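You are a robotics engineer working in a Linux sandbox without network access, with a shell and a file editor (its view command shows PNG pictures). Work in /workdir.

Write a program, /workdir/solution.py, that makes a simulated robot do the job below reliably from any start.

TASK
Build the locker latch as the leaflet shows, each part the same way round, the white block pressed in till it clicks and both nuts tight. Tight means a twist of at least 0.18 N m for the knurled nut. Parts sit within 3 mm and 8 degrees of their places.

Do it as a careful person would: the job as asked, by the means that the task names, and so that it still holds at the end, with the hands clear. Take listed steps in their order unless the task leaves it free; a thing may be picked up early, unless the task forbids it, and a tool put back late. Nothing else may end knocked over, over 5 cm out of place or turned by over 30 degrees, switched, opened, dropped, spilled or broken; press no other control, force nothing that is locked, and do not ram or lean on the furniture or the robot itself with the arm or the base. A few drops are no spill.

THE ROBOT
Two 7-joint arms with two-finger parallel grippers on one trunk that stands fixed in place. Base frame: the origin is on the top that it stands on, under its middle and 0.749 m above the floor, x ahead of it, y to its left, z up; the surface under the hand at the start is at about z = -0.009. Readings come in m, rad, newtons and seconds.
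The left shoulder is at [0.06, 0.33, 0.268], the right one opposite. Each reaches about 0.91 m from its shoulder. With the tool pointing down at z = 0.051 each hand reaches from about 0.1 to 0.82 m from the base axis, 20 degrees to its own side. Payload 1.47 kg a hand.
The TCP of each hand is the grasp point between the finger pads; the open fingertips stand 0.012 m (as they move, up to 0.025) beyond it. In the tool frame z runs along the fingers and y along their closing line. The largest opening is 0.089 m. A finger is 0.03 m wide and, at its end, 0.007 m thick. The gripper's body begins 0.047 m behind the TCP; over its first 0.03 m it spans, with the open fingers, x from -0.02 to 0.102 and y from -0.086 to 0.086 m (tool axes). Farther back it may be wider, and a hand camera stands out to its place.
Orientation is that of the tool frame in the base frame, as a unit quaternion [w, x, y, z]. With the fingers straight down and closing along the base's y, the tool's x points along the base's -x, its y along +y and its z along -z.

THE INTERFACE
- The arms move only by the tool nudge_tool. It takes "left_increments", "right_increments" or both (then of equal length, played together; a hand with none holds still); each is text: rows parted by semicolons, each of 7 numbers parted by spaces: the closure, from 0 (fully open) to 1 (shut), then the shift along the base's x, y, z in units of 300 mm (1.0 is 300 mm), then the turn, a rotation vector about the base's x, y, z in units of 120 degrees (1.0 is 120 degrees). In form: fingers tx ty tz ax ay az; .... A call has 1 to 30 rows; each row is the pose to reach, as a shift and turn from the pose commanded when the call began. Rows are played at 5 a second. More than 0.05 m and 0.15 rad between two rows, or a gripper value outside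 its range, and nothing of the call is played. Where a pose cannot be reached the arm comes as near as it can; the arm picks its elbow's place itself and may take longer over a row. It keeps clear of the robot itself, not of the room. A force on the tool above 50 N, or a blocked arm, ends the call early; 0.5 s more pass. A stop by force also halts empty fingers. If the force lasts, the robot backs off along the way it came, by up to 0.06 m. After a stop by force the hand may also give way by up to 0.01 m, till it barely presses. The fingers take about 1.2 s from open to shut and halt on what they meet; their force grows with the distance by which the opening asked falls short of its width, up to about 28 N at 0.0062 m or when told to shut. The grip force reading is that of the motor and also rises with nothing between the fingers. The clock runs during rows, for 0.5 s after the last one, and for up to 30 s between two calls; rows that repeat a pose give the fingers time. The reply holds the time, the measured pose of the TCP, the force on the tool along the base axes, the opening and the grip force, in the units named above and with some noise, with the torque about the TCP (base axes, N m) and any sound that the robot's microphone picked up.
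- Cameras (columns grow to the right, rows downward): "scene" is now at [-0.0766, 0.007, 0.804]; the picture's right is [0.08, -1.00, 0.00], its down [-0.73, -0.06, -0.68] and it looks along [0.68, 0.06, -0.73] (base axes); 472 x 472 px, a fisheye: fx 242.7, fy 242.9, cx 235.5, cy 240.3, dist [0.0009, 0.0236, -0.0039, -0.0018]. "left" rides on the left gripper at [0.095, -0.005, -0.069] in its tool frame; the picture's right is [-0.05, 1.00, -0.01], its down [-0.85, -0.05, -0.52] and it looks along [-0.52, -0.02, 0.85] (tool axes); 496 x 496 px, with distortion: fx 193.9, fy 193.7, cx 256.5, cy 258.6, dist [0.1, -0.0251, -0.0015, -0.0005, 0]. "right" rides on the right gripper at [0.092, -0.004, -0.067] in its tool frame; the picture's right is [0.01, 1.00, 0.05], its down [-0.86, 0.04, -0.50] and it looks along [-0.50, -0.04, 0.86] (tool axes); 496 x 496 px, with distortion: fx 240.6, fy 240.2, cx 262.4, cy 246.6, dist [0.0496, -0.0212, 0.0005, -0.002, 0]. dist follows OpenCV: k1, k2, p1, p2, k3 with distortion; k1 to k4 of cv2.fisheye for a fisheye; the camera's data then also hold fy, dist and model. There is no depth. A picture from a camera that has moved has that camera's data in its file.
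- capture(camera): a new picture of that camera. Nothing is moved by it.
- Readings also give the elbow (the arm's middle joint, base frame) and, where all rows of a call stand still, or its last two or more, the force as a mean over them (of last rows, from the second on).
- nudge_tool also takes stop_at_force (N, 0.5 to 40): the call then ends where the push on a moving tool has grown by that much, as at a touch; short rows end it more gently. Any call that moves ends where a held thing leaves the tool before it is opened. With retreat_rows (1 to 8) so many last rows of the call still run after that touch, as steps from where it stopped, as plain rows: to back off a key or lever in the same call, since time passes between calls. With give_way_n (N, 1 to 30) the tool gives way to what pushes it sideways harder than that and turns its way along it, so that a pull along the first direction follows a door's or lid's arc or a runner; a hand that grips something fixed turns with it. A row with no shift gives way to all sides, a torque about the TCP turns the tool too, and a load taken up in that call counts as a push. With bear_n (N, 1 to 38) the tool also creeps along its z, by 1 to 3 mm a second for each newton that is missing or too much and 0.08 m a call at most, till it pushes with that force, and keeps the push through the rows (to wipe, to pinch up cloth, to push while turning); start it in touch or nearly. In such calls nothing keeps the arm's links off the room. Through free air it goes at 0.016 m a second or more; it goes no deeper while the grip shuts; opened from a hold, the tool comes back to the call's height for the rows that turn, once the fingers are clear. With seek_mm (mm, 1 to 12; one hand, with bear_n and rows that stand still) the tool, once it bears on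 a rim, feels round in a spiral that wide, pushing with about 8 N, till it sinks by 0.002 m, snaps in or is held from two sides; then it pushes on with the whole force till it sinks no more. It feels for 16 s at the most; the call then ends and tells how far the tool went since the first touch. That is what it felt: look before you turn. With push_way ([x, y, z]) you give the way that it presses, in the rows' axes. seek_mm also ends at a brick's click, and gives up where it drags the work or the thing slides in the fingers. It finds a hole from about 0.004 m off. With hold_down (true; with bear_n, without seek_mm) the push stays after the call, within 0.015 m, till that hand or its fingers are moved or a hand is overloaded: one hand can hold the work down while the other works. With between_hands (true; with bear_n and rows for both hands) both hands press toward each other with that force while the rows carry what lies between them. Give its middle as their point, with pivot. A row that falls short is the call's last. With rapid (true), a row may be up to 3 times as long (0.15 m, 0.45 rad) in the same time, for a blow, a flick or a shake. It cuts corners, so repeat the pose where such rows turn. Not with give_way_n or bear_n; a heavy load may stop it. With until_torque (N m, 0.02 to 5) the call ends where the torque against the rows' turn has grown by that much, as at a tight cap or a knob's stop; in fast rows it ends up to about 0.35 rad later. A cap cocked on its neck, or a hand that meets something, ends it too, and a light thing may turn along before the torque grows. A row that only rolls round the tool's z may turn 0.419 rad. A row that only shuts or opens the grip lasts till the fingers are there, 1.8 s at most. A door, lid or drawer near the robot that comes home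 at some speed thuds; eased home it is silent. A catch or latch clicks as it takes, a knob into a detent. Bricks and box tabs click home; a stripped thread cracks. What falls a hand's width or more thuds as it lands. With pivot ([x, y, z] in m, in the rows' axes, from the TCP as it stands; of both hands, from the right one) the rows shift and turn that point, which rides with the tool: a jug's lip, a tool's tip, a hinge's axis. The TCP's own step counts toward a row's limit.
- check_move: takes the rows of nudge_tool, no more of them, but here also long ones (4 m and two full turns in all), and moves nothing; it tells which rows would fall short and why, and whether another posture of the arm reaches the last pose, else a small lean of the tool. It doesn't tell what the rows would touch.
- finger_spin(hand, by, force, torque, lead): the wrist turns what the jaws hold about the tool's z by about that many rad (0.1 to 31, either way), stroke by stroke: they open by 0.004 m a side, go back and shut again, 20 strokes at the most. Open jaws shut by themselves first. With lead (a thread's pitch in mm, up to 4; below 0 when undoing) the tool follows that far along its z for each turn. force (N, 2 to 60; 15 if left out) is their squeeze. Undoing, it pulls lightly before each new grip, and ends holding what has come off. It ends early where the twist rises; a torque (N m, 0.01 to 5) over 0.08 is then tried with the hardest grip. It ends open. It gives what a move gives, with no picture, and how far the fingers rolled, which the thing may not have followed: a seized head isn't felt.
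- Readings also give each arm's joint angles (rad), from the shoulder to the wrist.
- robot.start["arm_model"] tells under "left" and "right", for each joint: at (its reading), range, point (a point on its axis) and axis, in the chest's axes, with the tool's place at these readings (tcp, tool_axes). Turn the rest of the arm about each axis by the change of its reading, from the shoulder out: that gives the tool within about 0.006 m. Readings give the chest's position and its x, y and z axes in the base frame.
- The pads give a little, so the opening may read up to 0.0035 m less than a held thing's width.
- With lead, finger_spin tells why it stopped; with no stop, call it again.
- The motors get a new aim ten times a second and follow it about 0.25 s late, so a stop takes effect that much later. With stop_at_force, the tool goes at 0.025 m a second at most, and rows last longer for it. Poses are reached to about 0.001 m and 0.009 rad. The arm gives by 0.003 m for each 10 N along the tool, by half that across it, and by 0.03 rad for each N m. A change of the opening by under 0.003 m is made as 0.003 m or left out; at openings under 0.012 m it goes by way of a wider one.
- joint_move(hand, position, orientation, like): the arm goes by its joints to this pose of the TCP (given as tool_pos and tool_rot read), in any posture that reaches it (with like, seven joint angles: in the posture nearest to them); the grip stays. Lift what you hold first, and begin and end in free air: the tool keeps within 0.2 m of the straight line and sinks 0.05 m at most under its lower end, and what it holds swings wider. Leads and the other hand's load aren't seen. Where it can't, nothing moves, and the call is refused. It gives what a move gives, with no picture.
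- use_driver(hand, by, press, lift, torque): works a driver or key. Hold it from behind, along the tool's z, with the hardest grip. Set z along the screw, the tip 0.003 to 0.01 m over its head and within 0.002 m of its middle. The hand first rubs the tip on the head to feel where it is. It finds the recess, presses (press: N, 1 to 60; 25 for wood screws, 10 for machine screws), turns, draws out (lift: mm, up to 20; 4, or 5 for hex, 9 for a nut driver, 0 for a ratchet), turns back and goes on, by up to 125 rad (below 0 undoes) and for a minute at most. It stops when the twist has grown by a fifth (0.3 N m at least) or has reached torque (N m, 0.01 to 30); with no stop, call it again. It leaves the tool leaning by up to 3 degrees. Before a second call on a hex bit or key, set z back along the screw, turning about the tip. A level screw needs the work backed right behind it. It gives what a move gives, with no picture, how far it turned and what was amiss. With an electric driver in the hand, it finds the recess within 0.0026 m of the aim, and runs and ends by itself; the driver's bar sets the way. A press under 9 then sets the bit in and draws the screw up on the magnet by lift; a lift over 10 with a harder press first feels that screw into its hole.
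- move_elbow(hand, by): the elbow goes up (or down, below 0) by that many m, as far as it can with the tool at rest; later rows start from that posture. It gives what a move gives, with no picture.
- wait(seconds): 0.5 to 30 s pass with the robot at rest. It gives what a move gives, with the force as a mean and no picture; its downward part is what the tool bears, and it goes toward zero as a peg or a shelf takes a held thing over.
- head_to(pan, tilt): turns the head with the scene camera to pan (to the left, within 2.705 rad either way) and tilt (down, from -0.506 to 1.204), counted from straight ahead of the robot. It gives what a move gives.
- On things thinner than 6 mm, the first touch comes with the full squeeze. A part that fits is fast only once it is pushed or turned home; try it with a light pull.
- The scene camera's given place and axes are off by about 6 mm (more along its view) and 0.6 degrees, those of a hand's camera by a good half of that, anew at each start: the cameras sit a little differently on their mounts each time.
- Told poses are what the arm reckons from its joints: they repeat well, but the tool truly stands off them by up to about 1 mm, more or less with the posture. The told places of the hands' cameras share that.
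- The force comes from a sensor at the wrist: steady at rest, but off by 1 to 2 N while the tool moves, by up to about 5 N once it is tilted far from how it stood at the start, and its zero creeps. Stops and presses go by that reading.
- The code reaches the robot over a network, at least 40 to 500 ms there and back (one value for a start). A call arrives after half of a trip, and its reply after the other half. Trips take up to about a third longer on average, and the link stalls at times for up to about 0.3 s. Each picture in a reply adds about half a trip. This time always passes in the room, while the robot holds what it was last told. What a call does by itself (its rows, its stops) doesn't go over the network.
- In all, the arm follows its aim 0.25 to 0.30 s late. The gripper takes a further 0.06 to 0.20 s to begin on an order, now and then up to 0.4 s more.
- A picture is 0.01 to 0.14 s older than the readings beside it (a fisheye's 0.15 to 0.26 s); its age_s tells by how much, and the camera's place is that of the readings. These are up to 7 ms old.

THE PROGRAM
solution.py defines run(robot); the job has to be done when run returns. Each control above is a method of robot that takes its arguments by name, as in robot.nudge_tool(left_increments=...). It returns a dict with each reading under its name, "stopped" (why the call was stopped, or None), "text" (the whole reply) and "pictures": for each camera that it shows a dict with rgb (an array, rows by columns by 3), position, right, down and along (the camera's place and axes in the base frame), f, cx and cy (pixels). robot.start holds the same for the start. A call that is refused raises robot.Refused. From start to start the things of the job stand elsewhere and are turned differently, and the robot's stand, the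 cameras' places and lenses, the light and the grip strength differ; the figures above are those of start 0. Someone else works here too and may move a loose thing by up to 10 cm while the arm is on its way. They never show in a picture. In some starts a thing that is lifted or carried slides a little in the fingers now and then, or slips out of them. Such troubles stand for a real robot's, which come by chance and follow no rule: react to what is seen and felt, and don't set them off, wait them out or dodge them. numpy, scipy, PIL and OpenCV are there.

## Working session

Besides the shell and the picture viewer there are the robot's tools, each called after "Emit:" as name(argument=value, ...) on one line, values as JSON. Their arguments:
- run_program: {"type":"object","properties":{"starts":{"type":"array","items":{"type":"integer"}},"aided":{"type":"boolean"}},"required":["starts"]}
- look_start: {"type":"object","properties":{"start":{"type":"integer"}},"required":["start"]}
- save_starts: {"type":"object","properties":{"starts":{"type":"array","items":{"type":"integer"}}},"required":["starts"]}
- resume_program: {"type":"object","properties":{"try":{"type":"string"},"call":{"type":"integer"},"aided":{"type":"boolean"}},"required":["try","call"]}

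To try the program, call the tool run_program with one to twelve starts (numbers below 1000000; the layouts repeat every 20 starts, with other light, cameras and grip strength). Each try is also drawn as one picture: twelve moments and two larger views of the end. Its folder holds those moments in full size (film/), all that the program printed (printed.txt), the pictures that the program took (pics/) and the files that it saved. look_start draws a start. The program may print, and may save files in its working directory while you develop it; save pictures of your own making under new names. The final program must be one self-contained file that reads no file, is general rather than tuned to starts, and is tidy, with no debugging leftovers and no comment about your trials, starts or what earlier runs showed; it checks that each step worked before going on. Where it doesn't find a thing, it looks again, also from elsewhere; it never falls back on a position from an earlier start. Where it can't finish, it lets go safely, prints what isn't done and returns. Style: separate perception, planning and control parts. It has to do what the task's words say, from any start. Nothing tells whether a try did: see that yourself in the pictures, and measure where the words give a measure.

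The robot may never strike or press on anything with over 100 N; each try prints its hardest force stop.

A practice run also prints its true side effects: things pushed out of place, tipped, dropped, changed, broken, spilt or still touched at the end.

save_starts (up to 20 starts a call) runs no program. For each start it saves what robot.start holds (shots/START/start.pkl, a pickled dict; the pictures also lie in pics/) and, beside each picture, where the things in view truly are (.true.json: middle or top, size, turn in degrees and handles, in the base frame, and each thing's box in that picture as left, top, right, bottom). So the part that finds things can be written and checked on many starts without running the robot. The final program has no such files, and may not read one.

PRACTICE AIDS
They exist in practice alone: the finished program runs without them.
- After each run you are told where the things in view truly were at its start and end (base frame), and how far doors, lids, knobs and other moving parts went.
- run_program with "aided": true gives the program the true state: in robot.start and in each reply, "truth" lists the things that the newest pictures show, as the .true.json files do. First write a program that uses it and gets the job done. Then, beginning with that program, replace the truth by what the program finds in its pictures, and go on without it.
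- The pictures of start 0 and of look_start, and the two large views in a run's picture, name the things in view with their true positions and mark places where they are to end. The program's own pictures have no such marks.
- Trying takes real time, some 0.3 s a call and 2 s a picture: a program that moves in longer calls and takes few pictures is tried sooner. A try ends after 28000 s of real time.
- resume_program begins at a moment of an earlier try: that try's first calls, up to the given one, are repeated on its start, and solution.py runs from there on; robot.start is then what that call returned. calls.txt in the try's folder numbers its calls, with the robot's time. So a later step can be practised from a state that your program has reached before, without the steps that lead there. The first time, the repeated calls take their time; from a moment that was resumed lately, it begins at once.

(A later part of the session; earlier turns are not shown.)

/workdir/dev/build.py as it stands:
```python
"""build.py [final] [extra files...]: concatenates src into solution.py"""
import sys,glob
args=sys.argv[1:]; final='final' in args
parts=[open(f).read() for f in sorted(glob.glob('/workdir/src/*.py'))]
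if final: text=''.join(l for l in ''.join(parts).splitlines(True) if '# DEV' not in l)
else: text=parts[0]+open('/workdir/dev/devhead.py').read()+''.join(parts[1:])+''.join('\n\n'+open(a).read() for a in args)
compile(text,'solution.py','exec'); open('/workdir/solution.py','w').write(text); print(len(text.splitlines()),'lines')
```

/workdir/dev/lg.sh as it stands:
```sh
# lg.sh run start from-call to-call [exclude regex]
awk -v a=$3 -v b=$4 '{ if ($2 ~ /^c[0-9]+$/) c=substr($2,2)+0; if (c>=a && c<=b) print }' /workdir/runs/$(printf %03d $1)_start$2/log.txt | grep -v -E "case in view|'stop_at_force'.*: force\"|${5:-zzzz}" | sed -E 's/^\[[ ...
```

```bash
cd /workdir; for d in runs/0{1[5-9],2*,3*}_start*; do [ -f $d/log.txt ] && grep -o "the hardest at [0-9]* N" $d/log.txt | tail -1 | sed "s|^|$d |"; done; W=130 bash dev/lg.sh 30 483 553 604;  W=130 bash dev/lg.sh 30 496 735 750
```

```text
runs/015_start4 the hardest at 61 N
runs/020_start3 the hardest at 50 N
runs/022_start309 the hardest at 50 N
runs/027_start420 the hardest at 50 N
runs/027_start421 the hardest at 50 N
runs/030_start483 the hardest at 50 N
runs/030_start496 the hardest at 50 N
c556 s112 touch [-0.44 -0.11 9.43 -2.22 -3.33 5.88] [0.1 -0.2 0.1]
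c557 s112 bear [314.3 45.3 54.6] [-0.6 0.3 2.4]
c558 s112 bear [314.5 45.1 54.6] [-1.5 1.1 5.6]
c559 s112 bear [314.5 44.9 54.5] [-2.4 1.9 8.2]
c560 s112 bear [314.5 44.9 54.5] [-2.4 2. 12.3]
c561 s112 bear [314.5 44.8 54.3] [-2.9 2.6 14.3]
c562 s112 bear [314.7 44.8 54. ] [-3.5 1.7 16. ]
c563 s112 bear [315.2 44.8 53.7] [-2.6 2.2 17.3]
c564 s112 bear [315.2 44.7 53.4] [-2.9 2.5 18.2]
c565 s112 bear [314.9 44.7 51.7] [-3.1 2.6 18.2]
c566 s112 bear [314.8 44.6 50.7] [-1.6 1.3 18. ]
c567 s112 bear [314.6 44.7 49.6] [-1.3 1.3 17.7]
c568 s112 bear [314.5 44.7 48.5] [-1.2 0.8 17.5]
c569 s112 bear [314.5 44.7 47.4] [-1.6 1.1 17.5]
c570 s112 bear [314.6 44.6 46.2] [-1.4 1.2 17.5]
c571 s112 bear [314.7 44.5 45.5] [-1.9 1.7 19.7]
c572 s112 bear [314.7 44.4 45.5] [-2.7 2.7 22.8]
c573 s112 bear [314.6 44.4 45.5] [-1.8 1.6 23.9]
c574 s112 bear [314.6 44.4 45.5] [-1.8 1.6 23.8]
c575 s112 bear [314.6 44.4 45.5] [-2.5 2.7 26.6]
c576 s112 bear [314.6 44.3 45.5] [-3.2 3.6 29.4]
c577 s112 > nudge_tool {} {'stopped': 'stopped in row 2 (left hand): the force on the tool passed its limit at 50 N (the readings 
c577 s112 bear [313.7 44.1 45.8] [-0.1 -0.5 0.5]
c578 s112 > nudge_tool {} {'stops so far': '1, the hardest at 50 N'}
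c578 s112 bear [313.8 44. 45.6] [-0.4 0. 2.9]
c579 s112 > nudge_tool {} {'stops so far': '1, the hardest at 50 N'}
c579 s112 bear [313.9 43.9 45.6] [-1.1 0.8 5.8]
c580 s112 > nudge_tool {} {'stops so far': '1, the hardest at 50 N'}
c580 s112 bear [314. 43.9 45.5] [-2.9 0.9 10.7]
c581 s112 > nudge_tool {} {'stops so far': '1, the hardest at 50 N'}
c581 s112 bear [314. 43.8 45.5] [-2.1 1.7 12.6]
c582 s112 > nudge_tool {} {'stops so far': '1, the hardest at 50 N'}
c582 s112 bear [314.1 43.8 45.5] [-2.9 2.7 15.2]
c583 s112 > nudge_tool {} {'stops so far': '1, the hardest at 50 N'}
c583 s112 bear [314.2 43.8 45.5] [-3.5 3.4 18.2]
c584 s112 > nudge_tool {} {'stops so far': '1, the hardest at 50 N'}
c584 s112 bear [314. 43.7 45.4] [-3.1 4.4 20.1]
c585 s112 > nudge_tool {} {'stops so far': '1, the hardest at 50 N'}
c585 s112 bear [314.1 43.7 45.4] [-3.6 3.7 22.1]
c586 s112 > nudge_tool {} {'stops so far': '1, the hardest at 50 N'}
c586 s112 bear [314.2 43.7 45.4] [-5. 5.7 27.9]
c587 s112 > nudge_tool {} {'stops so far': '1, the hardest at 50 N'}
c587 s112 bear [314.1 43.7 45.4] [-4.3 4.5 29.1]
c588 s112 > nudge_tool {} {'stops so far': '1, the hardest at 50 N'}
c588 s112 bear [314.1 43.7 45.3] [-4.7 5.5 31.9]
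c589 s112 > nudge_tool {} {'stops so far': '1, the hardest at 50 N'}
c589 s112 bear [314. 43.7 45.3] [-4.3 4.4 32.9]
c590 s112 > nudge_tool {} {'stops so far': '1, the hardest at 50 N'}
c590 s112 bear [314. 43.6 45.3] [-4.9 5.4 35.7]
c591 s112 > nudge_tool {} {'stops so far': '1, the hardest at 50 N'}
c591 s112 bear [313.9 43.6 45.3] [-4.1 4.3 36.9]
c592 s112 > nudge_tool {} {'stops so far': '1, the hardest at 50 N'}
c592 s112 bear [313.8 43.6 45.3] [-4.9 5.2 39.6]
c592 s112 pressed [-0.84 -1.91 0.03 -10.56 -19.41 3.11] [-4.9 5.2 39.6] [-4.8 5.19 -16.5 ]
c593 s112 > nudge_tool {} {'stops so far': '1, the hardest at 50 N'}
c594 s112 > nudge_tool {} {'stops so far': '1, the hardest at 50 N'}
c595 s112 > nudge_tool {} {'stops so far': '1, the hardest at 50 N'}
c596 s112 > nudge_tool {} {'stops so far': '1, the hardest at 50 N'}
c597 s112 > nudge_tool {} {'stops so far': '1, the hardest at 50 N'}
c598 s112 > nudge_tool {} {'stops so far': '1, the hardest at 50 N'}
c600 s112 > nudge_tool {} {'stops so far': '1, the hardest at 50 N'}
c603 s113 > nudge_tool {} {'stops so far': '1, the hardest at 50 N'}
c604 s114 case [0.36 -0.7 -0.33 0.75 4.42 -0.48] 0.7904
c604 s114 case [0.51 -0.75 0.08 1.27 -1.67 -0.97] 0.8695
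c604 s114 check latch claw 1.457 1.362 0.864 [-0.32 -0.5 -0.05 3.25 0.23 59.5 ]
c735 s144 bear [210.9 66. 48.6] [-1.1 -2.6 22.4]
c736 s144 bear [211. 66. 48.6] [-1.5 -3.8 24.9]
c737 s144 bear [211. 66. 48.6] [-1.8 -3. 26.3]
c738 s144 bear [211.1 66. 48.6] [-2.2 -4. 28.7]
c739 s144 bear [210.8 66. 48.5] [-1.4 -5.1 30.7]
c740 s144 bear [211.1 66. 48.5] [-2.5 -4.1 32.4]
c741 s144 bear [210.9 66. 48.5] [-2.1 -5. 34.5]
c742 s144 bear [210.8 65.9 48.5] [-2.1 -3.9 35.7]
c743 s144 bear [210.8 65.8 47.7] [-2.3 -5. 37.1]
c744 s144 > nudge_tool {} {'stopped': 'stopped in row 2 (right hand): the force on the tool passed its limit at 50 N (the readings
c744 s144 bear [210.2 65.1 49.1] [-0.4 -0.6 1.6]
c745 s144 > nudge_tool {} {'stops so far': '1, the hardest at 50 N'}
c745 s144 bear [210. 65.9 49. ] [-0.3 -0.5 2.6]
c746 s144 > nudge_tool {} {'stops so far': '1, the hardest at 50 N'}
c746 s144 bear [210. 66. 48.9] [-1. -1.7 5. ]
c747 s144 > nudge_tool {} {'stops so far': '1, the hardest at 50 N'}
c747 s144 bear [210. 65.9 48.9] [-1.1 -0.7 6.4]
c748 s144 > nudge_tool {} {'stops so far': '1, the hardest at 50 N'}
c748 s144 bear [210.1 65.9 48.8] [-1.9 -2.8 10.9]
c749 s144 > nudge_tool {} {'stops so far': '1, the hardest at 50 N'}
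c749 s144 bear [210.1 66. 48.8] [-0.8 -3.8 13. ]
c750 s144 > nudge_tool {} {'stops so far': '1, the hardest at 50 N'}
c750 s144 bear [210.1 66. 48.8] [-1.2 -4.7 15.1]
```

```bash
cd /workdir; sed -n 150,258p src/h_grips.py
```

```text
        options = []
        for (hand, space), heading in itertools.product(self.spaces.items(), np.arange(0, 360, 30) * DEG):
            tool = Pose(tool_axes(self.scene.case.pose.yaw + heading), tcp)
            cost = space.approach(tool.raised(HOVER), [tool])[0] + (hand != self.busy)
            cost += 0.1 * abs(wrap(heading_of(tool) - heading_of(self.tools[hand])))
            options.append((cost - Space(None, self.obstacles, opening).room(tool, 4 * MM) / MM, hand, opening, tool))
        return cheapest(options)[0][1:]

    def to_free_spot(self):
        """A transfer to open ground that leaves the part upright, unless another way up is much easier."""
        spots, options, best = self.free_spots(), [], (np.inf, None)
        for up in self.kind.rests:
            now = max((twin.rot[2] for twin in self.kind.twins(self.pose)), key=lambda old: round(old @ up, 2))
            options.append(((1 - up[2]) * (9 if self.was_moved and now @ up > 0.9 else 3), now, up))
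        for surcharge, now, up in cheapest(options):
            if surcharge + 1.5 < best[0] and (transfer := self.turned_over(now, up, spots)):
                best = cheapest([best, (surcharge + transfer.cost, transfer)])[0]
        return best[1]

    def turned_over(self, now, up, spots):
        """A transfer to one of the spots that puts the part's direction `up` upward instead of `now`; or None."""
        for spot, (short, lift) in itertools.product(spots, RELEASES):
            nearly = unit(up + short * now)
            places = [self.kind.resting(nearly, yaw, spot + UP * lift) for yaw in np.arange(0, 360, 30) * DEG]
            if transfer := self.transfer(places, nearly, np.pi, lift):
                return transfer
        return None

    def free_spots(self, count=3):
        """Places on the board with the most room round them, best where both hands reach."""
        board = self.scene.board
        spots = board.pose(grid(*board.shape.size[:2] / 2 - 0.035, 0.01).reshape(-1, 3)
                           + board.shape.middle * [1, 1, 0])
        things = [body for body in self.obstacles if body not in (board, self.scene.table)]
        room = np.min([body.distances(spots + UP * height, 0.075) for body in things
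                       for height in (5 * MM, 10 * MM)], axis=0)
        worth = np.where(under(self.scene.case, spots, 0) | (room < self.kind.shape.radius + 0.01), -1, room)
        for space in self.spaces.values():
            reach = np.linalg.norm((spots - space.linkage.shoulder)[:, :2], axis=1)
            worth -= 0.25 * np.maximum(np.abs(reach - 0.45) - 0.13, 0)
        chosen = []
        while len(chosen) < count and worth.max() > -0.5:
            chosen.append(spots[worth.argmax()])
            worth[np.linalg.norm(spots - chosen[-1], axis=1) < 0.1] = -1
        return chosen

    def aside(self, pose):
        """Places on open ground for the part, turned as it is at this pose."""
        body = Body(self.kind.shape, pose)
        return [pose.shifted(spot - np.r_[body.middle[:2], body.corners[:, 2].min()]) for spot in self.free_spots()]

    def has_room(self, tool, opening):
        """Whether the hand has room at a pose and on its way out of it."""
        space, hover = Space(None, self.obstacles, opening), backed_off(tool)
        poses = tool, hover, backed_off(tool, HOVER / 2), hover.raised(HOVER), hover.raised(2 * HOVER)
        return tool.rot[2, 2] < -0.3 and all(space.room(pose, 0.005) > FINGER_ROOM for pose in poses)

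    def fits(self, hold, width):
        """Whether the fingers miss the rest of the part, even if they are set a little off."""
        body = Body(self.kind.shape, Pose())
        return all(gripper(hold @ Pose(pos=(off, 0, MM)), width + 0.3 * MM).gap(body, MM) > 0 for off in (-MM, MM))

    @staticmethod
    def easiest(hold, poses, heading, judge):
        """The least effort for holding the part at one of these poses, that pose and its way."""
        best = np.inf, None, None
        for cost, pose in cheapest((0.1 * abs(wrap(heading_of(pose @ hold) - heading)), pose) for pose in poses):
            if cost + 0.25 < best[0]:
                effort, way = judge(pose @ hold)
                best = cheapest([best, (cost + effort, pose, way)])[0]
        return best

    def arrival(self, hand, tool):
        """The cost and the posture for setting a hand's fingers at this pose."""
        effort, posture = self.spaces[hand].approach(backed_off(tool), [tool])
        for old in self.failed:
            alike = max(0.6 - norm((old.pick @ old.hold).step_to(tool)[3:]), 0)
            effort += 0.5 + 5 * alike if hand == old.hand else alike
        return effort - 60 * min(gripper(tool, 0.04).gap(body, 0.015) - 0.015 for body in ROBOT_STAND), posture

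    def transfer(self, places, up, slant, lift=0.0):
        """The best transfer to one of these places, where the part's direction `up` is upward; or None."""
        best = Transfer(16)
        for least, width, holds, twins in cheapest(hold_families(self.kind, self.pose, up, slant, lift))[:80]:
            if least + 0.3 > best.cost:
                break
            for cost, hold, picks, roomy in self.clear_hold(width, holds, twins, places):
                for hand, space in self.spaces.items():
                    first, pick, posture = self.easiest(hold, picks, heading_of(self.tools[hand]),
                                                        lambda tool: self.arrival(hand, tool))
                    first += cost + 0.4 * (hand != self.busy)
                    if first < best.cost:
                        second, place, way = self.easiest(hold, roomy, heading_of(pick @ hold),
                                                          lambda tool: space.carry(pick @ hold, posture, tool))
                        if first + second < best.cost:
                            best = Transfer(first + second, hand, width + self.play, width, hold, pick, place, way)
        return best if best.hand else None

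    def clear_hold(self, width, holds, twins, places):
        """Yields the firmest of the holds that has room at both ends, with the poses where it has."""
        space = Space(None, self.obstacles, width)
        twins = [twin for twin in twins if space.room(backed_off(twin @ holds[0][1]), MM) > -0.008]
        for cost, hold in holds if twins else ():
            if self.fits(hold, width):
                picks = [twin for twin in twins if self.has_room(twin @ hold, width + self.play)]
                roomy = picks and [place for place in places if self.has_room(place @ hold, width + RELEASE_PLAY)]
                if roomy:
                    yield cost, hold, picks, roomy
                    return
```

```bash
cd /workdir; cp -r src old/src_run30; python3 dev/build.py final; python3 dev/lint.py; grep -n -E "DEV|note\(|mark\(|tag\(|trace\(|keep\(|_ST|truth|open\(|pickle" solution.py; sed -n 1,315p solution.py
```

```text
2702 lines
undefined set()
unused ['run', '__call__', '__matmul__']
attrs {'self.__dict__'}
long []
585:ROBOT_STAND = [Body(MAST, Pose(), 8 * MM),
1058:            if np.abs(np.abs(rot) @ size - size).max() < 3.5 * MM and np.trace(rot) < 2.9]
1191:        return [body for body in (self.leaflet, wall, self.basket, *ROBOT_STAND) if body]
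1862:        return effort - 60 * min(gripper(tool, 0.04).gap(body, 0.015) - 0.015 for body in ROBOT_STAND), posture
1948:        hulls = [hull[hull[:, 2] < 0.4] for body in ROBOT_STAND for hull in body.hulls()]
"""Builds the locker latch from its kit.

The file has four parts: the shapes of the kit, perception (cameras, fitting
shapes to pictures, finding things), planning (arm kinematics, free space,
grips) and control (arm moves, handling skills, the job itself).
"""
import copy
import itertools
from collections import Counter
from contextlib import suppress
from dataclasses import dataclass, replace
from functools import cached_property, lru_cache

import cv2
import numpy as np
from scipy import ndimage
from scipy.spatial import ConvexHull
from scipy.spatial.distance import cdist
from scipy.spatial.transform import Rotation

MM = 0.001
DEG = np.pi / 180
UP = np.array([0.0, 0.0, 1.0])
HANDS = ("left", "right")


# =============================================================================
# Geometry
# =============================================================================

def norm(v):
    return float(np.linalg.norm(v))


def unit(v):
    v = np.asarray(v, float)
    return v / np.maximum(np.linalg.norm(v, axis=-1, keepdims=True), 1e-12)


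def wrap(angle):
    return (angle + np.pi) % (2 * np.pi) - np.pi


def turn(vector):
    """The rotation matrix of a rotation vector."""
    return cv2.Rodrigues(np.array(vector, float))[0]


def turn_z(angle):
    return turn([0, 0, angle])


def turn_vector(rot):
    return Rotation.from_matrix(rot).as_rotvec()


def turn_onto(a, b):
    """The least rotation that takes direction a to direction b."""
    axis, cos = np.cross(a, b), np.dot(a, b)
    if norm(axis) < 1e-9:
        side = unit(np.cross(a, np.eye(3)[np.argmin(np.abs(a))]))
        return np.eye(3) if cos > 0 else turn(side * np.pi)
    return turn(unit(axis) * np.arctan2(norm(axis), cos))


def angle_between(a, b):
    return float(np.arccos(np.clip(np.dot(unit(a), unit(b)), -1, 1)))


def flat(angle):
    """The level unit vector at this bearing."""
    return np.array([np.cos(angle), np.sin(angle), 0.0])


def bearing(v):
    return float(np.arctan2(v[1], v[0]))


class Pose:
    """A rigid placement: pose(points) maps local points to the outer frame."""

    def __init__(self, rot=None, pos=None):
        self.rot = np.eye(3) if rot is None else np.array(rot, float)
        self.pos = np.zeros(3) if pos is None else np.array(pos, float)

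    def __call__(self, points):
        return np.asarray(points, float) @ self.rot.T + self.pos

    def __matmul__(self, other):
        return Pose(self.rot @ other.rot, self(other.pos))

    def inv(self):
        return Pose(self.rot.T, -self.rot.T @ self.pos)

    def local(self, points):
        return (np.asarray(points, float) - self.pos) @ self.rot

    def shifted(self, by):
        return Pose(self.rot, self.pos + by)

    def raised(self, by):
        return self.shifted(UP * by)

    def stepped(self, step):
        """Shifted by step[:3] and turned about its own origin by step[3:6]."""
        return Pose(turn(step[3:6]) @ self.rot, self.pos + step[:3])

    def step_to(self, other):
        return np.r_[other.pos - self.pos, turn_vector(other.rot @ self.rot.T)]

    @property
    def yaw(self):
        return bearing(self.rot[:, 0])


def level_pose(position, yaw):
    return Pose(turn_z(yaw), position)


def tool_axes(heading, tilt=0.0):
    """A tool pointing down with its camera toward `heading`; a tilt raises the camera."""
    return turn_z(heading) @ turn([0, -tilt, 0]) @ np.diag([1.0, -1.0, -1.0])


def heading_of(tool):
    return bearing(tool.rot[:, 1]) + np.pi / 2


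def cheapest(options):
    """Options that begin with their cost, sorted by it."""
    return sorted(options, key=lambda option: option[0])


def grid(half_x, half_y, step):
    """Level points round zero, as an array of rows (y) by columns (x)."""
    xs, ys = (np.arange(-round(h / step), round(h / step) + 1) * step for h in (half_x, half_y))
    return np.concatenate(np.meshgrid(xs, ys, [0.0]), axis=-1)


# =============================================================================
# Shapes
# =============================================================================

class Solid:
    """A convex piece of one material, given by its corners in millimetres."""

    def __init__(self, material, corners):
        self.material = material
        self.corners = np.array(corners, float) * MM
        self.hull = ConvexHull(self.corners)
        equations = self.hull.equations
        first = (equations[:, :3] @ equations[:, :3].T > 1 - 1e-9).argmax(axis=1)
        self.planes = equations[np.unique(first)]
        self.face_of = first

    def edges(self):
        """Yields each edge as its two ends and the normals on its two sides."""
        hull = self.hull
        for i, neighbours in enumerate(hull.neighbors):
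            for k, j in enumerate(neighbours):
                if j > i and self.face_of[i] != self.face_of[j]:
                    a, b = self.corners[np.delete(hull.simplices[i], k)]
                    yield a, b, hull.equations[i, :3], hull.equations[j, :3]

    def depth(self, points):
        """How far points lie inside; below zero outside."""
        return -(points @ self.planes[:, :3].T + self.planes[:, 3]).max(axis=1)


def spans(*ranges):
    """Ranges as pairs; a single number stands for plus and minus it."""
    return np.array([(-r, r) if np.isscalar(r) else r for r in ranges], float)


def box(material, x, y, z):
    return Solid(material, list(itertools.product(*spans(x, y, z))))


def tiers(material, *layers):
    """The hull of rectangles given as (x range, y range, z)."""
    return Solid(material, [(a, b, z) for x, y, z in layers
                            for a, b in itertools.product(*spans(x, y))])


def prism(material, outline, z):
    return Solid(material, [(x, y, h) for x, y in outline for h in z])


def lathe(material, profile, at=(0, 0, 0), axis=2, sides=20):
    """A turned piece from (radius, place along the axis) pairs."""
    angles = np.arange(sides) * 2 * np.pi / sides
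    swell = 3 / (1 + 2 * np.cos(np.pi / sides))
    corners = [(r * swell * np.cos(a), r * swell * np.sin(a), h)
               for r, h in profile for a in angles]
    return Solid(material, np.roll(corners, axis - 2, axis=1) + at)


def rod(material, radius, span, at=(0, 0, 0), axis=2):
    return lathe(material, [(radius, h) for h in span], at, axis)


class Shape:
    """A union of solids, with sample points along its edges."""

    def __init__(self, solids, spacing=1.2 * MM):
        self.solids, self.spacing = solids, spacing
        self.materials = np.array([s.material for s in solids])
        self.corners = np.vstack([s.corners for s in solids])
        self.planes = np.vstack([s.planes for s in solids]).astype(np.float32)
        self.first_plane = np.cumsum([0] + [len(s.planes) for s in solids[:-1]])
        low, high = self.corners.min(axis=0), self.corners.max(axis=0)
        self.middle, self.size = (low + high) / 2, high - low
        self.radius = np.linalg.norm(self.corners - self.middle, axis=1).max()
        samples = np.vstack([self._edge_samples(i) for i in range(len(solids))])
        self.points, self.tangents, self.side_a, self.side_b = np.split(samples[:, :12], 4, axis=1)
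        self.lengths, self.owner = samples[:, 12], samples[:, 13].astype(int)
        self.sharp = (self.side_a * self.side_b).sum(axis=1) < np.cos(25 * DEG)
        touching = np.array([s.depth(self.points) > -0.15 * MM for s in solids])
        unlike = self.materials[:, None] != self.materials[self.owner]
        self.border = (touching & unlike).any(axis=0)

    def _edge_samples(self, index):
        solid, rows = self.solids[index], []
        for a, b, side_a, side_b in solid.edges():
            count = max(1, round(norm(b - a) / self.spacing))
            shared = np.r_[unit(b - a), side_a, side_b, norm(b - a) / count, index]
            places = a + np.outer((np.arange(count) + 0.5) / count, b - a)
            rows.append(np.c_[places, np.tile(shared, (count, 1))])
        rows = np.vstack(rows)
        for other in self.solids:
            if other is not solid:
                slack = -0.01 * MM if other.material == solid.material else 0.01 * MM
                rows = rows[other.depth(rows[:, :3]) < slack]
        return rows

    def scaled(self, scale):
        return Shape([Solid(s.material, s.corners * scale / MM) for s in self.solids], self.spacing)

    def cast(self, origins, rays, shrink=0.0):
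        """For each ray, how far along it the shape begins (or inf) and with which solid."""
        normals = self.planes[:, :3].T
        rate = rays.astype(np.float32) @ normals
        rate[rate == 0] = 1e-12
        reach = -(origins @ normals + self.planes[:, 3] + shrink).astype(np.float32) / rate
        entering = rate < 0
        enter = np.maximum.reduceat(np.where(entering, reach, -np.inf), self.first_plane, axis=1)
        leave = np.minimum.reduceat(np.where(entering, np.inf, reach), self.first_plane, axis=1)
        enter[(enter > leave) | (leave < 0)] = np.inf
        return enter.min(axis=1), enter.argmin(axis=1)

    def visible_edges(self, eye):
        """The edge samples that show from this point, and which of them are mere creases."""
        rays = self.points - eye
        front_a = (rays * self.side_a).sum(axis=1) < 0
        front_b = (rays * self.side_b).sum(axis=1) < 0
        shown = np.flatnonzero((front_a != front_b) | (front_a & self.sharp))
        shown = shown[self.cast(eye, rays[shown], 0.02 * MM)[0] > 1]
        return shown, (front_a & front_b & ~self.border)[shown]

    def distances(self, points, limit):
        """How far points lie outside, at least; no more than the limit."""
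        result = np.full(len(points), float(limit))
        near = (np.abs(points - self.middle) < self.size / 2 + limit).all(axis=1)
        if near.any():
            beyond = self.planes[:, :3] @ points[near].T.astype(np.float32) + self.planes[:, 3:]
            nearest = np.maximum.reduceat(beyond, self.first_plane).min(axis=0)
            result[near] = np.minimum(nearest, limit)
        return result


@dataclass(eq=False)
class Body:
    """A shape at a place. The hands keep the margin away from it."""
    shape: Shape
    pose: Pose
    margin: float = 0.0

    @property
    def middle(self):
        return self.pose(self.shape.middle)

    @property
    def corners(self):
        return self.pose(self.shape.corners)

    def hulls(self):
        """For each solid, points that span it."""
        return [self.pose(np.vstack([solid.corners, self.shape.points[self.shape.owner == i]]))
                for i, solid in enumerate(self.shape.solids)]

    def distances(self, points, limit):
        return self.shape.distances(self.pose.local(points), limit + self.margin) - self.margin

    def gap(self, other, limit):
        """The room between two bodies beyond their margins; no more than the limit."""
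        reach = limit + self.margin + other.margin
        for a, b in ((self, other), (other, self)):
            outside = np.abs(a.pose.local(b.middle) - a.shape.middle) - a.shape.size / 2
            if norm(np.maximum(outside, 0)) > b.shape.radius + reach:
                return limit
        return min(a.shape.distances((a.pose.inv() @ b.pose)(b.shape.points), reach).min()
                   for a, b in ((self, other), (other, self))) - reach + limit

    def hides(self, eye, points):
        """Which points it covers when seen from the eye."""
        start = self.pose.local(eye)
        rays = self.pose.local(points) - start
        aside = np.linalg.norm(np.cross(unit(rays), self.shape.middle - start), axis=1)
        hidden = aside < self.shape.radius + MM
        if hidden.any():
            hidden[hidden] = self.shape.cast(start, rays[hidden], -0.7 * MM)[0] < 1
        return hidden


# =============================================================================
```

```bash
cd /workdir; sed -n 586,815p solution.py; sed -n 915,1020p solution.py
```

```text
               *[Body(ARM_FOOT, Pose(pos=(0.06, side * 0.33, 0)), 10 * MM) for side in (1, -1)]]


# =============================================================================
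# Perception: cameras
# =============================================================================

def sample(image, pixels):
    """Bilinear samples of an image at an array of (column, row) places."""
    places = np.asarray(pixels, np.float32).reshape(-1, 2)
    count, width = len(places), 1024
    padded = np.zeros((count // width + 1, width, 2), np.float32)
    padded.reshape(-1, 2)[:count] = places
    values = cv2.remap(image, padded, None, cv2.INTER_LINEAR, borderMode=cv2.BORDER_REPLICATE)
    values = values.reshape((-1,) + image.shape[2:])[:count]
    return np.float32(values).reshape(np.shape(pixels)[:-1] + image.shape[2:])


def blurred(image, width):
    return cv2.GaussianBlur(np.float32(image), (0, 0), width)


def log_colours(rgb):
    """Log brightness, red against green and yellow against blue.

    A shadow moves only the first; a colour cast adds a constant to each.
    """
    mix = np.array([[1 / 3, 1, 0.5], [1 / 3, -1, 0.5], [1 / 3, 0, -1]], np.float32)
    return np.log(np.asarray(rgb, np.float32) + 12) @ mix


class View:
    """One picture with its camera.

    `mount` is the camera's true place in the frame of its told one. All views
    of a camera share it, so a better calibration reaches older pictures too.
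    """

    def __init__(self, camera, picture, mount, robot_hulls):
        self.camera, self.materials = camera, None
        self.rgb = np.asarray(picture["rgb"], np.uint8)
        self.focal = np.array([picture["f"], picture.get("fy", picture["f"])], float)
        self.centre = np.array([picture["cx"], picture["cy"]], float)
        self.fisheye = picture.get("model") == "fisheye"
        self.dist = np.array(picture.get("dist", np.zeros(5)), float)
        u, _, vt = np.linalg.svd(np.array([picture[k] for k in ("right", "down", "along")]).T)
        self.told = Pose(u @ vt, picture["position"])
        self.mount = mount
        self.robot_hulls, self.grains = robot_hulls, {}

    @property
    def pose(self):
        return self.told @ Pose().stepped(self.mount)

    @property
    def colours(self):
        return log_colours(blurred(self.rgb, 0.7))

    def grain(self, blur, pixels):
        """The edges at these pixels as double-angle vectors, each as long as the edge is sure."""
        if blur not in self.grains:
            colours = log_colours(blurred(self.rgb, blur) + 12) * np.float32([1, 0.7, 0.8])
            gx, gy = (cv2.Sobel(colours, -1, *order, scale=blur / 8) for order in ((1, 0), (0, 1)))
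            double = np.dstack([(gx * gx - gy * gy).sum(axis=2), (2 * gx * gy).sum(axis=2)])
            power = np.linalg.norm(double, axis=2)
            noise = 12 * np.median(power[self.clear > 0]) + 0.012 ** 2
            self.grains[blur] = np.uint8(double * (127 * self.clear / (power + noise))[..., None] + 128.5)
        return (sample(self.grains[blur], pixels) - 128) / 127

    def project(self, points):
        local = self.pose.local(points)
        if self.fisheye:
            radius = np.hypot(local[..., 0], local[..., 1]) + 1e-12
            angle = np.arctan2(radius, local[..., 2])
            bent = angle * np.polyval(np.r_[self.dist[3::-1], 1], np.minimum(angle, 1.4) ** 2)
            return local[..., :2] * (bent / radius)[..., None] * self.focal + self.centre
        k1, k2, p1, p2, k3 = self.dist
        ahead = np.maximum(local[..., 2], 1e-3)
        x, y = local[..., 0] / ahead, local[..., 1] / ahead
        r2 = x * x + y * y
        inside = r2 < 3.5
        r2 = np.minimum(r2, 3.5)
        gain = 1 + r2 * (k1 + r2 * (k2 + r2 * k3))
        bent = np.stack([x * gain + inside * (2 * p1 * x * y + p2 * (r2 + 2 * x * x)),
                         y * gain + inside * (2 * p2 * x * y + p1 * (r2 + 2 * y * y))], axis=-1)
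        return bent * self.focal + self.centre

    def sees(self, pixels):
        """Which pixels lie in the picture and aren't hidden by the robot."""
        top = np.array(self.clear.shape[::-1]) - 1
        index = np.clip(np.rint(pixels), 0, top).astype(int)
        return self.clear[index[..., 1], index[..., 0]] > 0

    def colours_at(self, points):
        pixels = self.project(points)
        return sample(self.colours, pixels)[self.sees(pixels)]

    def outside(self, hulls):
        """A mask of the pixels that none of these convex hulls covers."""
        mask = np.ones(self.rgb.shape[:2], np.uint8)
        for points in hulls:
            points = points[self.pose.local(points)[:, 2] > 5 * MM]
            if len(points) > 2:
                pixels = np.clip(self.project(points), -3000, 3000)
                cv2.fillConvexPoly(mask, cv2.convexHull(np.rint(pixels).astype(np.int32)), 0)
        return cv2.erode(mask, np.ones((3, 3), np.uint8))

    @cached_property
    def clear(self):
        return np.pad(self.outside(self.robot_hulls)[3:-3, 3:-3], 3)

    def recalibrated(self):
        """Drops what was worked out with an earlier mount."""
        self.__dict__.pop("clear", None)
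        self.grains.clear()

    def blended(self, others):
        """A view in which only the dark fingers stand out, as they are in the same place in all the others."""
        view, rgb = copy.copy(self), np.quantile([other.rgb for other in (self, *others)], 0.75, axis=0)
        view.rgb, view.robot_hulls, view.grains = np.uint8(np.maximum(rgb, 0.4 * np.median(rgb)) + 0.5), [], {}
        view.recalibrated()
        return view

    def pixel_size(self, point):
        """The width that one pixel covers at this point."""
        ray = point - self.pose.pos
        side = unit(np.cross(ray, self.pose.rot[:, 1])) * MM
        return MM / max(norm(self.project(point + side) - self.project(point)), 1e-6)


# =============================================================================
# Perception: fitting shapes to the edges in pictures
# =============================================================================

class EdgeMatch:
    """The visible edge samples of a placed shape, paired with edges in one view."""

    def __init__(self, view, shape, pose, reach, screens=()):
        eye = view.pose.pos
        index, crease = shape.visible_edges(pose.local(eye))
        world = pose(shape.points[index])
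        pixels = view.project(world)
        along = view.project(world + shape.tangents[index] @ pose.rot.T * 0.1 * MM) - pixels
        normals = unit(along)[:, ::-1] * [1, -1]
        shown = view.sees(pixels + normals) & view.sees(pixels - normals)
        beside = cdist(pixels[crease], pixels[~crease]) < reach + 3
        beside &= np.abs(normals[crease] @ normals[~crease].T) > 0.85
        shown[crease] &= ~beside.any(axis=1)
        for screen in screens:
            shown &= ~screen.hides(eye, world)
        self.view, self.index = view, index[shown]
        self.points, self.normals = shape.points[self.index], normals[shown]
        self.lengths = (shape.lengths[index] * np.linalg.norm(along, axis=1) / (0.1 * MM))[shown]
        self.offsets, self.strength = self._search(pixels[shown], unit(along[shown]), reach)
        self.targets = pixels[shown] + self.normals * self.offsets[:, None]
        self.weights = self.strength * np.minimum(self.lengths, 3) / 3

    def _search(self, pixels, along, reach):
        """The best edge across each sample: its offset and a strength from 0 to 1."""
        steps = np.arange(-np.ceil(reach) - 1.5, np.ceil(reach) + 1.6, 0.5)
        lines = pixels[:, None] + steps[:, None] * self.normals[:, None]
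        rgb = sum(sample(self.view.rgb, lines + along[:, None] * k) for k in (-1.3, 0, 1.3)) / 3
        change = rgb[:, 3:-1] + rgb[:, 4:] - rgb[:, 1:-3] - rgb[:, :-4]
        mean = rgb.mean(axis=1, keepdims=True) + 25
        shade = (change * unit(mean)).sum(axis=2) ** 2
        slope = np.sqrt(shade + 3 * np.maximum((change ** 2).sum(axis=2) - shade, 0))
        slope /= np.linalg.norm(mean, axis=2)
        left, middle, right, steps = slope[:, :-2], slope[:, 1:-1], slope[:, 2:], steps[3:-3]
        peaks = middle * (middle >= left) * (middle > right)
        best = (peaks * np.exp(-0.5 * (steps / (0.7 * reach)) ** 2)).argmax(axis=1)
        pick = np.arange(len(best)), best
        bend = np.minimum(left[pick] + right[pick] - 2 * middle[pick], -1e-6)
        fine = np.clip(0.25 * (left[pick] - right[pick]) / bend, -0.3, 0.3)
        contrast = np.maximum(peaks[pick] - 0.04, 0) ** 2
        return steps[best] + fine, contrast / (contrast + 0.06 ** 2)

    def misses(self, pose, scale=1.0):
        """How many pixels each sample lies off its edge with the shape at this pose."""
        pixels = self.view.project(pose(self.points * scale))
        return ((pixels - self.targets) * self.normals).sum(axis=1)

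    def agreement(self):
        """For each sample, from 0 to 1, how surely an edge lies on it."""
        return self.strength * np.exp(-0.5 * (self.offsets / 0.8) ** 2)


def edge_support(views, shape, pose, screens=()):
    """The share of a shape's visible edges that lies on edges in the views, and their length in pixels."""
    matches = [EdgeMatch(view, shape, pose, 1.5, screens) for view in views]
    total = sum(m.lengths.sum() for m in matches)
    return float(sum(m.lengths @ m.agreement() for m in matches) / max(total, 1e-6)), total


def robust_solve(misses, weights, start, spread, tolerance):
    """Gauss-Newton on weighted misses with outliers, each unknown held near zero by its spread."""
    free = np.flatnonzero(spread > 0)
    base = misses(start)
    probes = 1e-5 * np.eye(len(start))[free]
    slopes = np.stack([misses(start + p) - base for p in probes], axis=1) / 1e-5 * spread[free]
    step = np.zeros(len(free))
    for _ in range(5):
        trust = weights / (1 + ((base + slopes @ step) / tolerance) ** 2) ** 2
        system = slopes.T @ (slopes * trust[:, None]) + np.eye(len(free))
        step = -np.linalg.solve(system, slopes.T @ (trust * base) + start[free] / spread[free])
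    result = start.copy()
    result[free] += step * spread[free]
    return result


def fit_pose(views, shape, pose, spread, reaches=(4, 2.5, 1.5), screens=(), axes=None):
    """The pose that puts a shape onto its edges in the views.

    `spread` says how far it may shift along and turn about the `axes`.
    """
    axes = np.eye(3) if axes is None else axes
    pivot = Pose(axes, pose(shape.middle))
    rest = pivot.inv() @ pose
    step, spread = np.zeros(6), np.asarray(spread, float)

    def placed(step):
        return pivot @ Pose().stepped(step) @ rest

    for reach in reaches:
        matches = [EdgeMatch(v, shape, placed(step), reach, screens) for v in views]
        step = robust_solve(lambda s: np.concatenate([m.misses(placed(s)) for m in matches]),
                            np.concatenate([m.weights for m in matches]), step, spread, 0.6 * reach)
    return placed(step)


# =============================================================================


# =============================================================================
# Perception: recognising parts by their colours and edges
# =============================================================================

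# Ranges of log brightness, saturation and hue (degrees), all against the board's grey.
# A material without a hue may take on the colour of the table.
MATERIALS = {
    "red": ((-3, 3), (0.28, 9), (8, 44)),
    "orange": ((-3, 3), (0.3, 9), (41, 72)),
    "brass": ((-3, 3), (0.3, 9), (60, 105)),
    "yellow": ((-3, 3), (0.4, 9), (66, 100)),
    "green": ((-3, -0.2), (0.22, 9), (150, 220)),
    "blue": ((-3, 3), (0.26, 9), (212, 270)),
    "glass": ((-0.8, 0.3), (0.045, 0.25), (180, 265)),
    "white": ((-0.6, 3), (0.035, 0.2), (25, 125)),
    "steel": ((-1.3, 3), (-1, 0.09), None),
    "knurl": ((-1.3, 3), (-1, 0.09), None),
    "chrome": ((-2, 3), (-1, 0.2), None),
    "black": ((-9, -0.5), (-1, 0.15), None),
    "hole": ((-9, -0.1), (-1, 9), None),
    "slot": ((-9, 0.2), (-1, 0.3), None),
}
LAYERS = [*MATERIALS, "any", "plain"]


def within(values, low, high, softness):
    return np.clip(0.5 + np.minimum(values - low, high - values) / softness, 0, 1)


def dark_dots(image, size):
    """How much darker each pixel is than what lies round it on all sides."""
    lines = np.ones((1, size)), np.ones((size, 1)), np.eye(size), np.eye(size)[::-1]
    return np.min([cv2.morphologyEx(image, cv2.MORPH_BLACKHAT, np.uint8(line)) for line in lines], axis=0)


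def roughness(image, clear):
    """From 0 to 1, how much more fine detail than the picture's grain lies all round each pixel."""
    detail = cv2.erode(blurred(np.abs(image - blurred(image, 1.2)), 1.5), np.ones((7, 7)))
    grain = np.median(detail[clear > 0]) + 0.002
    return within(detail, 1.5 * grain, 9, grain)


def weigh_materials(view, grey, table_colour, board):
    """For each layer and pixel, from -100 to 100, how the pixel speaks for that material."""
    table, tint = np.float32(table_colour - grey), view.colours - np.float32(grey)
    tint[view.rgb.min(axis=2) > 215, 1:] = 0.02, 0.05  # glare has no colour of its own
    bare = view.outside(board.hulls())[..., None] * table
    pixels_per_mm = MM * view.focal[0] / max(view.pose.pos[2] - board.pose.pos[2], 0.08)
    light = cv2.resize((tint - bare)[..., 0] * view.clear, None, fx=0.25, fy=0.25)
    light = cv2.medianBlur(np.uint8(np.clip(light, -0.3, 0.3) * 400 + 128), int(10 * pixels_per_mm) * 2 + 3)
    tint[..., 0] -= cv2.resize(np.float32(light) - 128, tint.shape[1::-1]) / 400
    brightness, chroma, contrast = tint[..., 0], tint[..., 1:], tint - bare

    hue_change = np.linalg.norm(blurred(contrast[..., 1:], 0.8), axis=2) / (0.06 + 0.2 * np.abs(bare[..., 1]))
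    odd = within(np.hypot(np.maximum(contrast[..., 0] / 0.15, -contrast[..., 0] / 0.4), hue_change), 1, 1e3, 0.8)
    unshaded = within(np.hypot(np.maximum(contrast[..., 0], 0) / 0.12, hue_change), 1, 1e3, 1.2)
    peak, dip = (cv2.morphologyEx(brightness, way, np.ones((int(3 * pixels_per_mm) * 2 + 3,) * 2))
                 for way in (cv2.MORPH_TOPHAT, cv2.MORPH_BLACKHAT))
    glint = cv2.dilate(within(blurred(peak, 0.8), 0.22, 9, 0.25), np.ones((int(pixels_per_mm) * 2 + 1,) * 2))
    dot = within(dark_dots(brightness, int(5 * pixels_per_mm) * 2 + 5), 0.2, 9, 0.2)
    signs = {"steel": 0.15 * odd + 0.55 * unshaded, "chrome": 1.6 * glint - 0.6, "hole": 1.8 * dot - 0.8,
             "slot": 1.6 * within(dip, 0.15, 9, 0.15) - 0.6}
    signs["knurl"] = np.maximum(signs["steel"], 0.6 * roughness(brightness, view.clear))

    saturation, hue = cv2.cartToPolar(chroma[..., 0], chroma[..., 1], angleInDegrees=True)
    mirrored = np.clip(chroma @ table[1:] / (table[1:] @ table[1:] + 1e-4), 0, 1.3)
    own_saturation = np.linalg.norm(chroma - mirrored[..., None] * table[1:], axis=2)
    layers = []
    for name, (shades, strengths, hues) in MATERIALS.items():
        amount = saturation if hues else own_saturation
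        fit = within(brightness, *shades, 0.3) * within(amount, *strengths, 0.02 + 0.3 * amount)
        fit *= within(hue, *hues, 10) if hues else 1
        layers.append(fit * signs.get(name, odd) - (1 - fit))
    return np.int8(np.array([*layers, 2 * odd - 1, 0 * odd]) * (100 * view.clear))


def sweep_colours(view, shape, pose, shifts, screens=()):
    """For each shift of a shape, how well the colours match, up to 1.

    Its materials should show inside its outline, and its main one not round it.
    Each further material counts as a mark, however small it is.
    """
    eye, middle = view.pose.pos, pose(shape.middle)
    cells = grid(1.3, 1.3, 1 / 10) * shape.radius
    points = Pose(turn_onto(UP, unit(eye - middle)), middle)(cells).reshape(-1, 3)
    distance, solid = shape.cast(pose.local(eye), (points - eye) @ pose.rot)
    pixels, inside = view.project(points), np.isfinite(distance)
    beyond = ndimage.distance_transform_edt(~inside.reshape(cells.shape[:2])).ravel()
    ring, inside = (beyond > 1.5) & (beyond < 3.5) & view.sees(pixels), inside & view.sees(pixels)
    for screen in screens:
        inside[inside] = ~screen.hides(eye, eye + (points - eye)[inside] * distance[inside, None])
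    layers = np.array([LAYERS.index(material) for material in shape.materials])
    layer = layers[solid[inside]]
    count = np.bincount(layer, minlength=1)[layer]
    weights = np.where(layer == layers[0], 0.85 / (count + 6), 0.25 / (count + 2))
    moved = pixels + (view.project(middle + shifts) - view.project(middle))[:, None]
    columns, rows = np.clip(moved + 0.5, 0, min(view.clear.shape) - 1).astype(int).transpose(2, 0, 1)
    match = view.materials[layer, rows[:, inside], columns[:, inside]] @ weights
    spill = np.maximum(view.materials[layers[0], rows[:, ring], columns[:, ring]], 0).sum(axis=1)
    return (match - 1.3 * spill / (ring.sum() + 1)) / 100


def likeness(views, shape, pose, shifts):
    """The best score of a shape over these shifts, and its pose there."""
```

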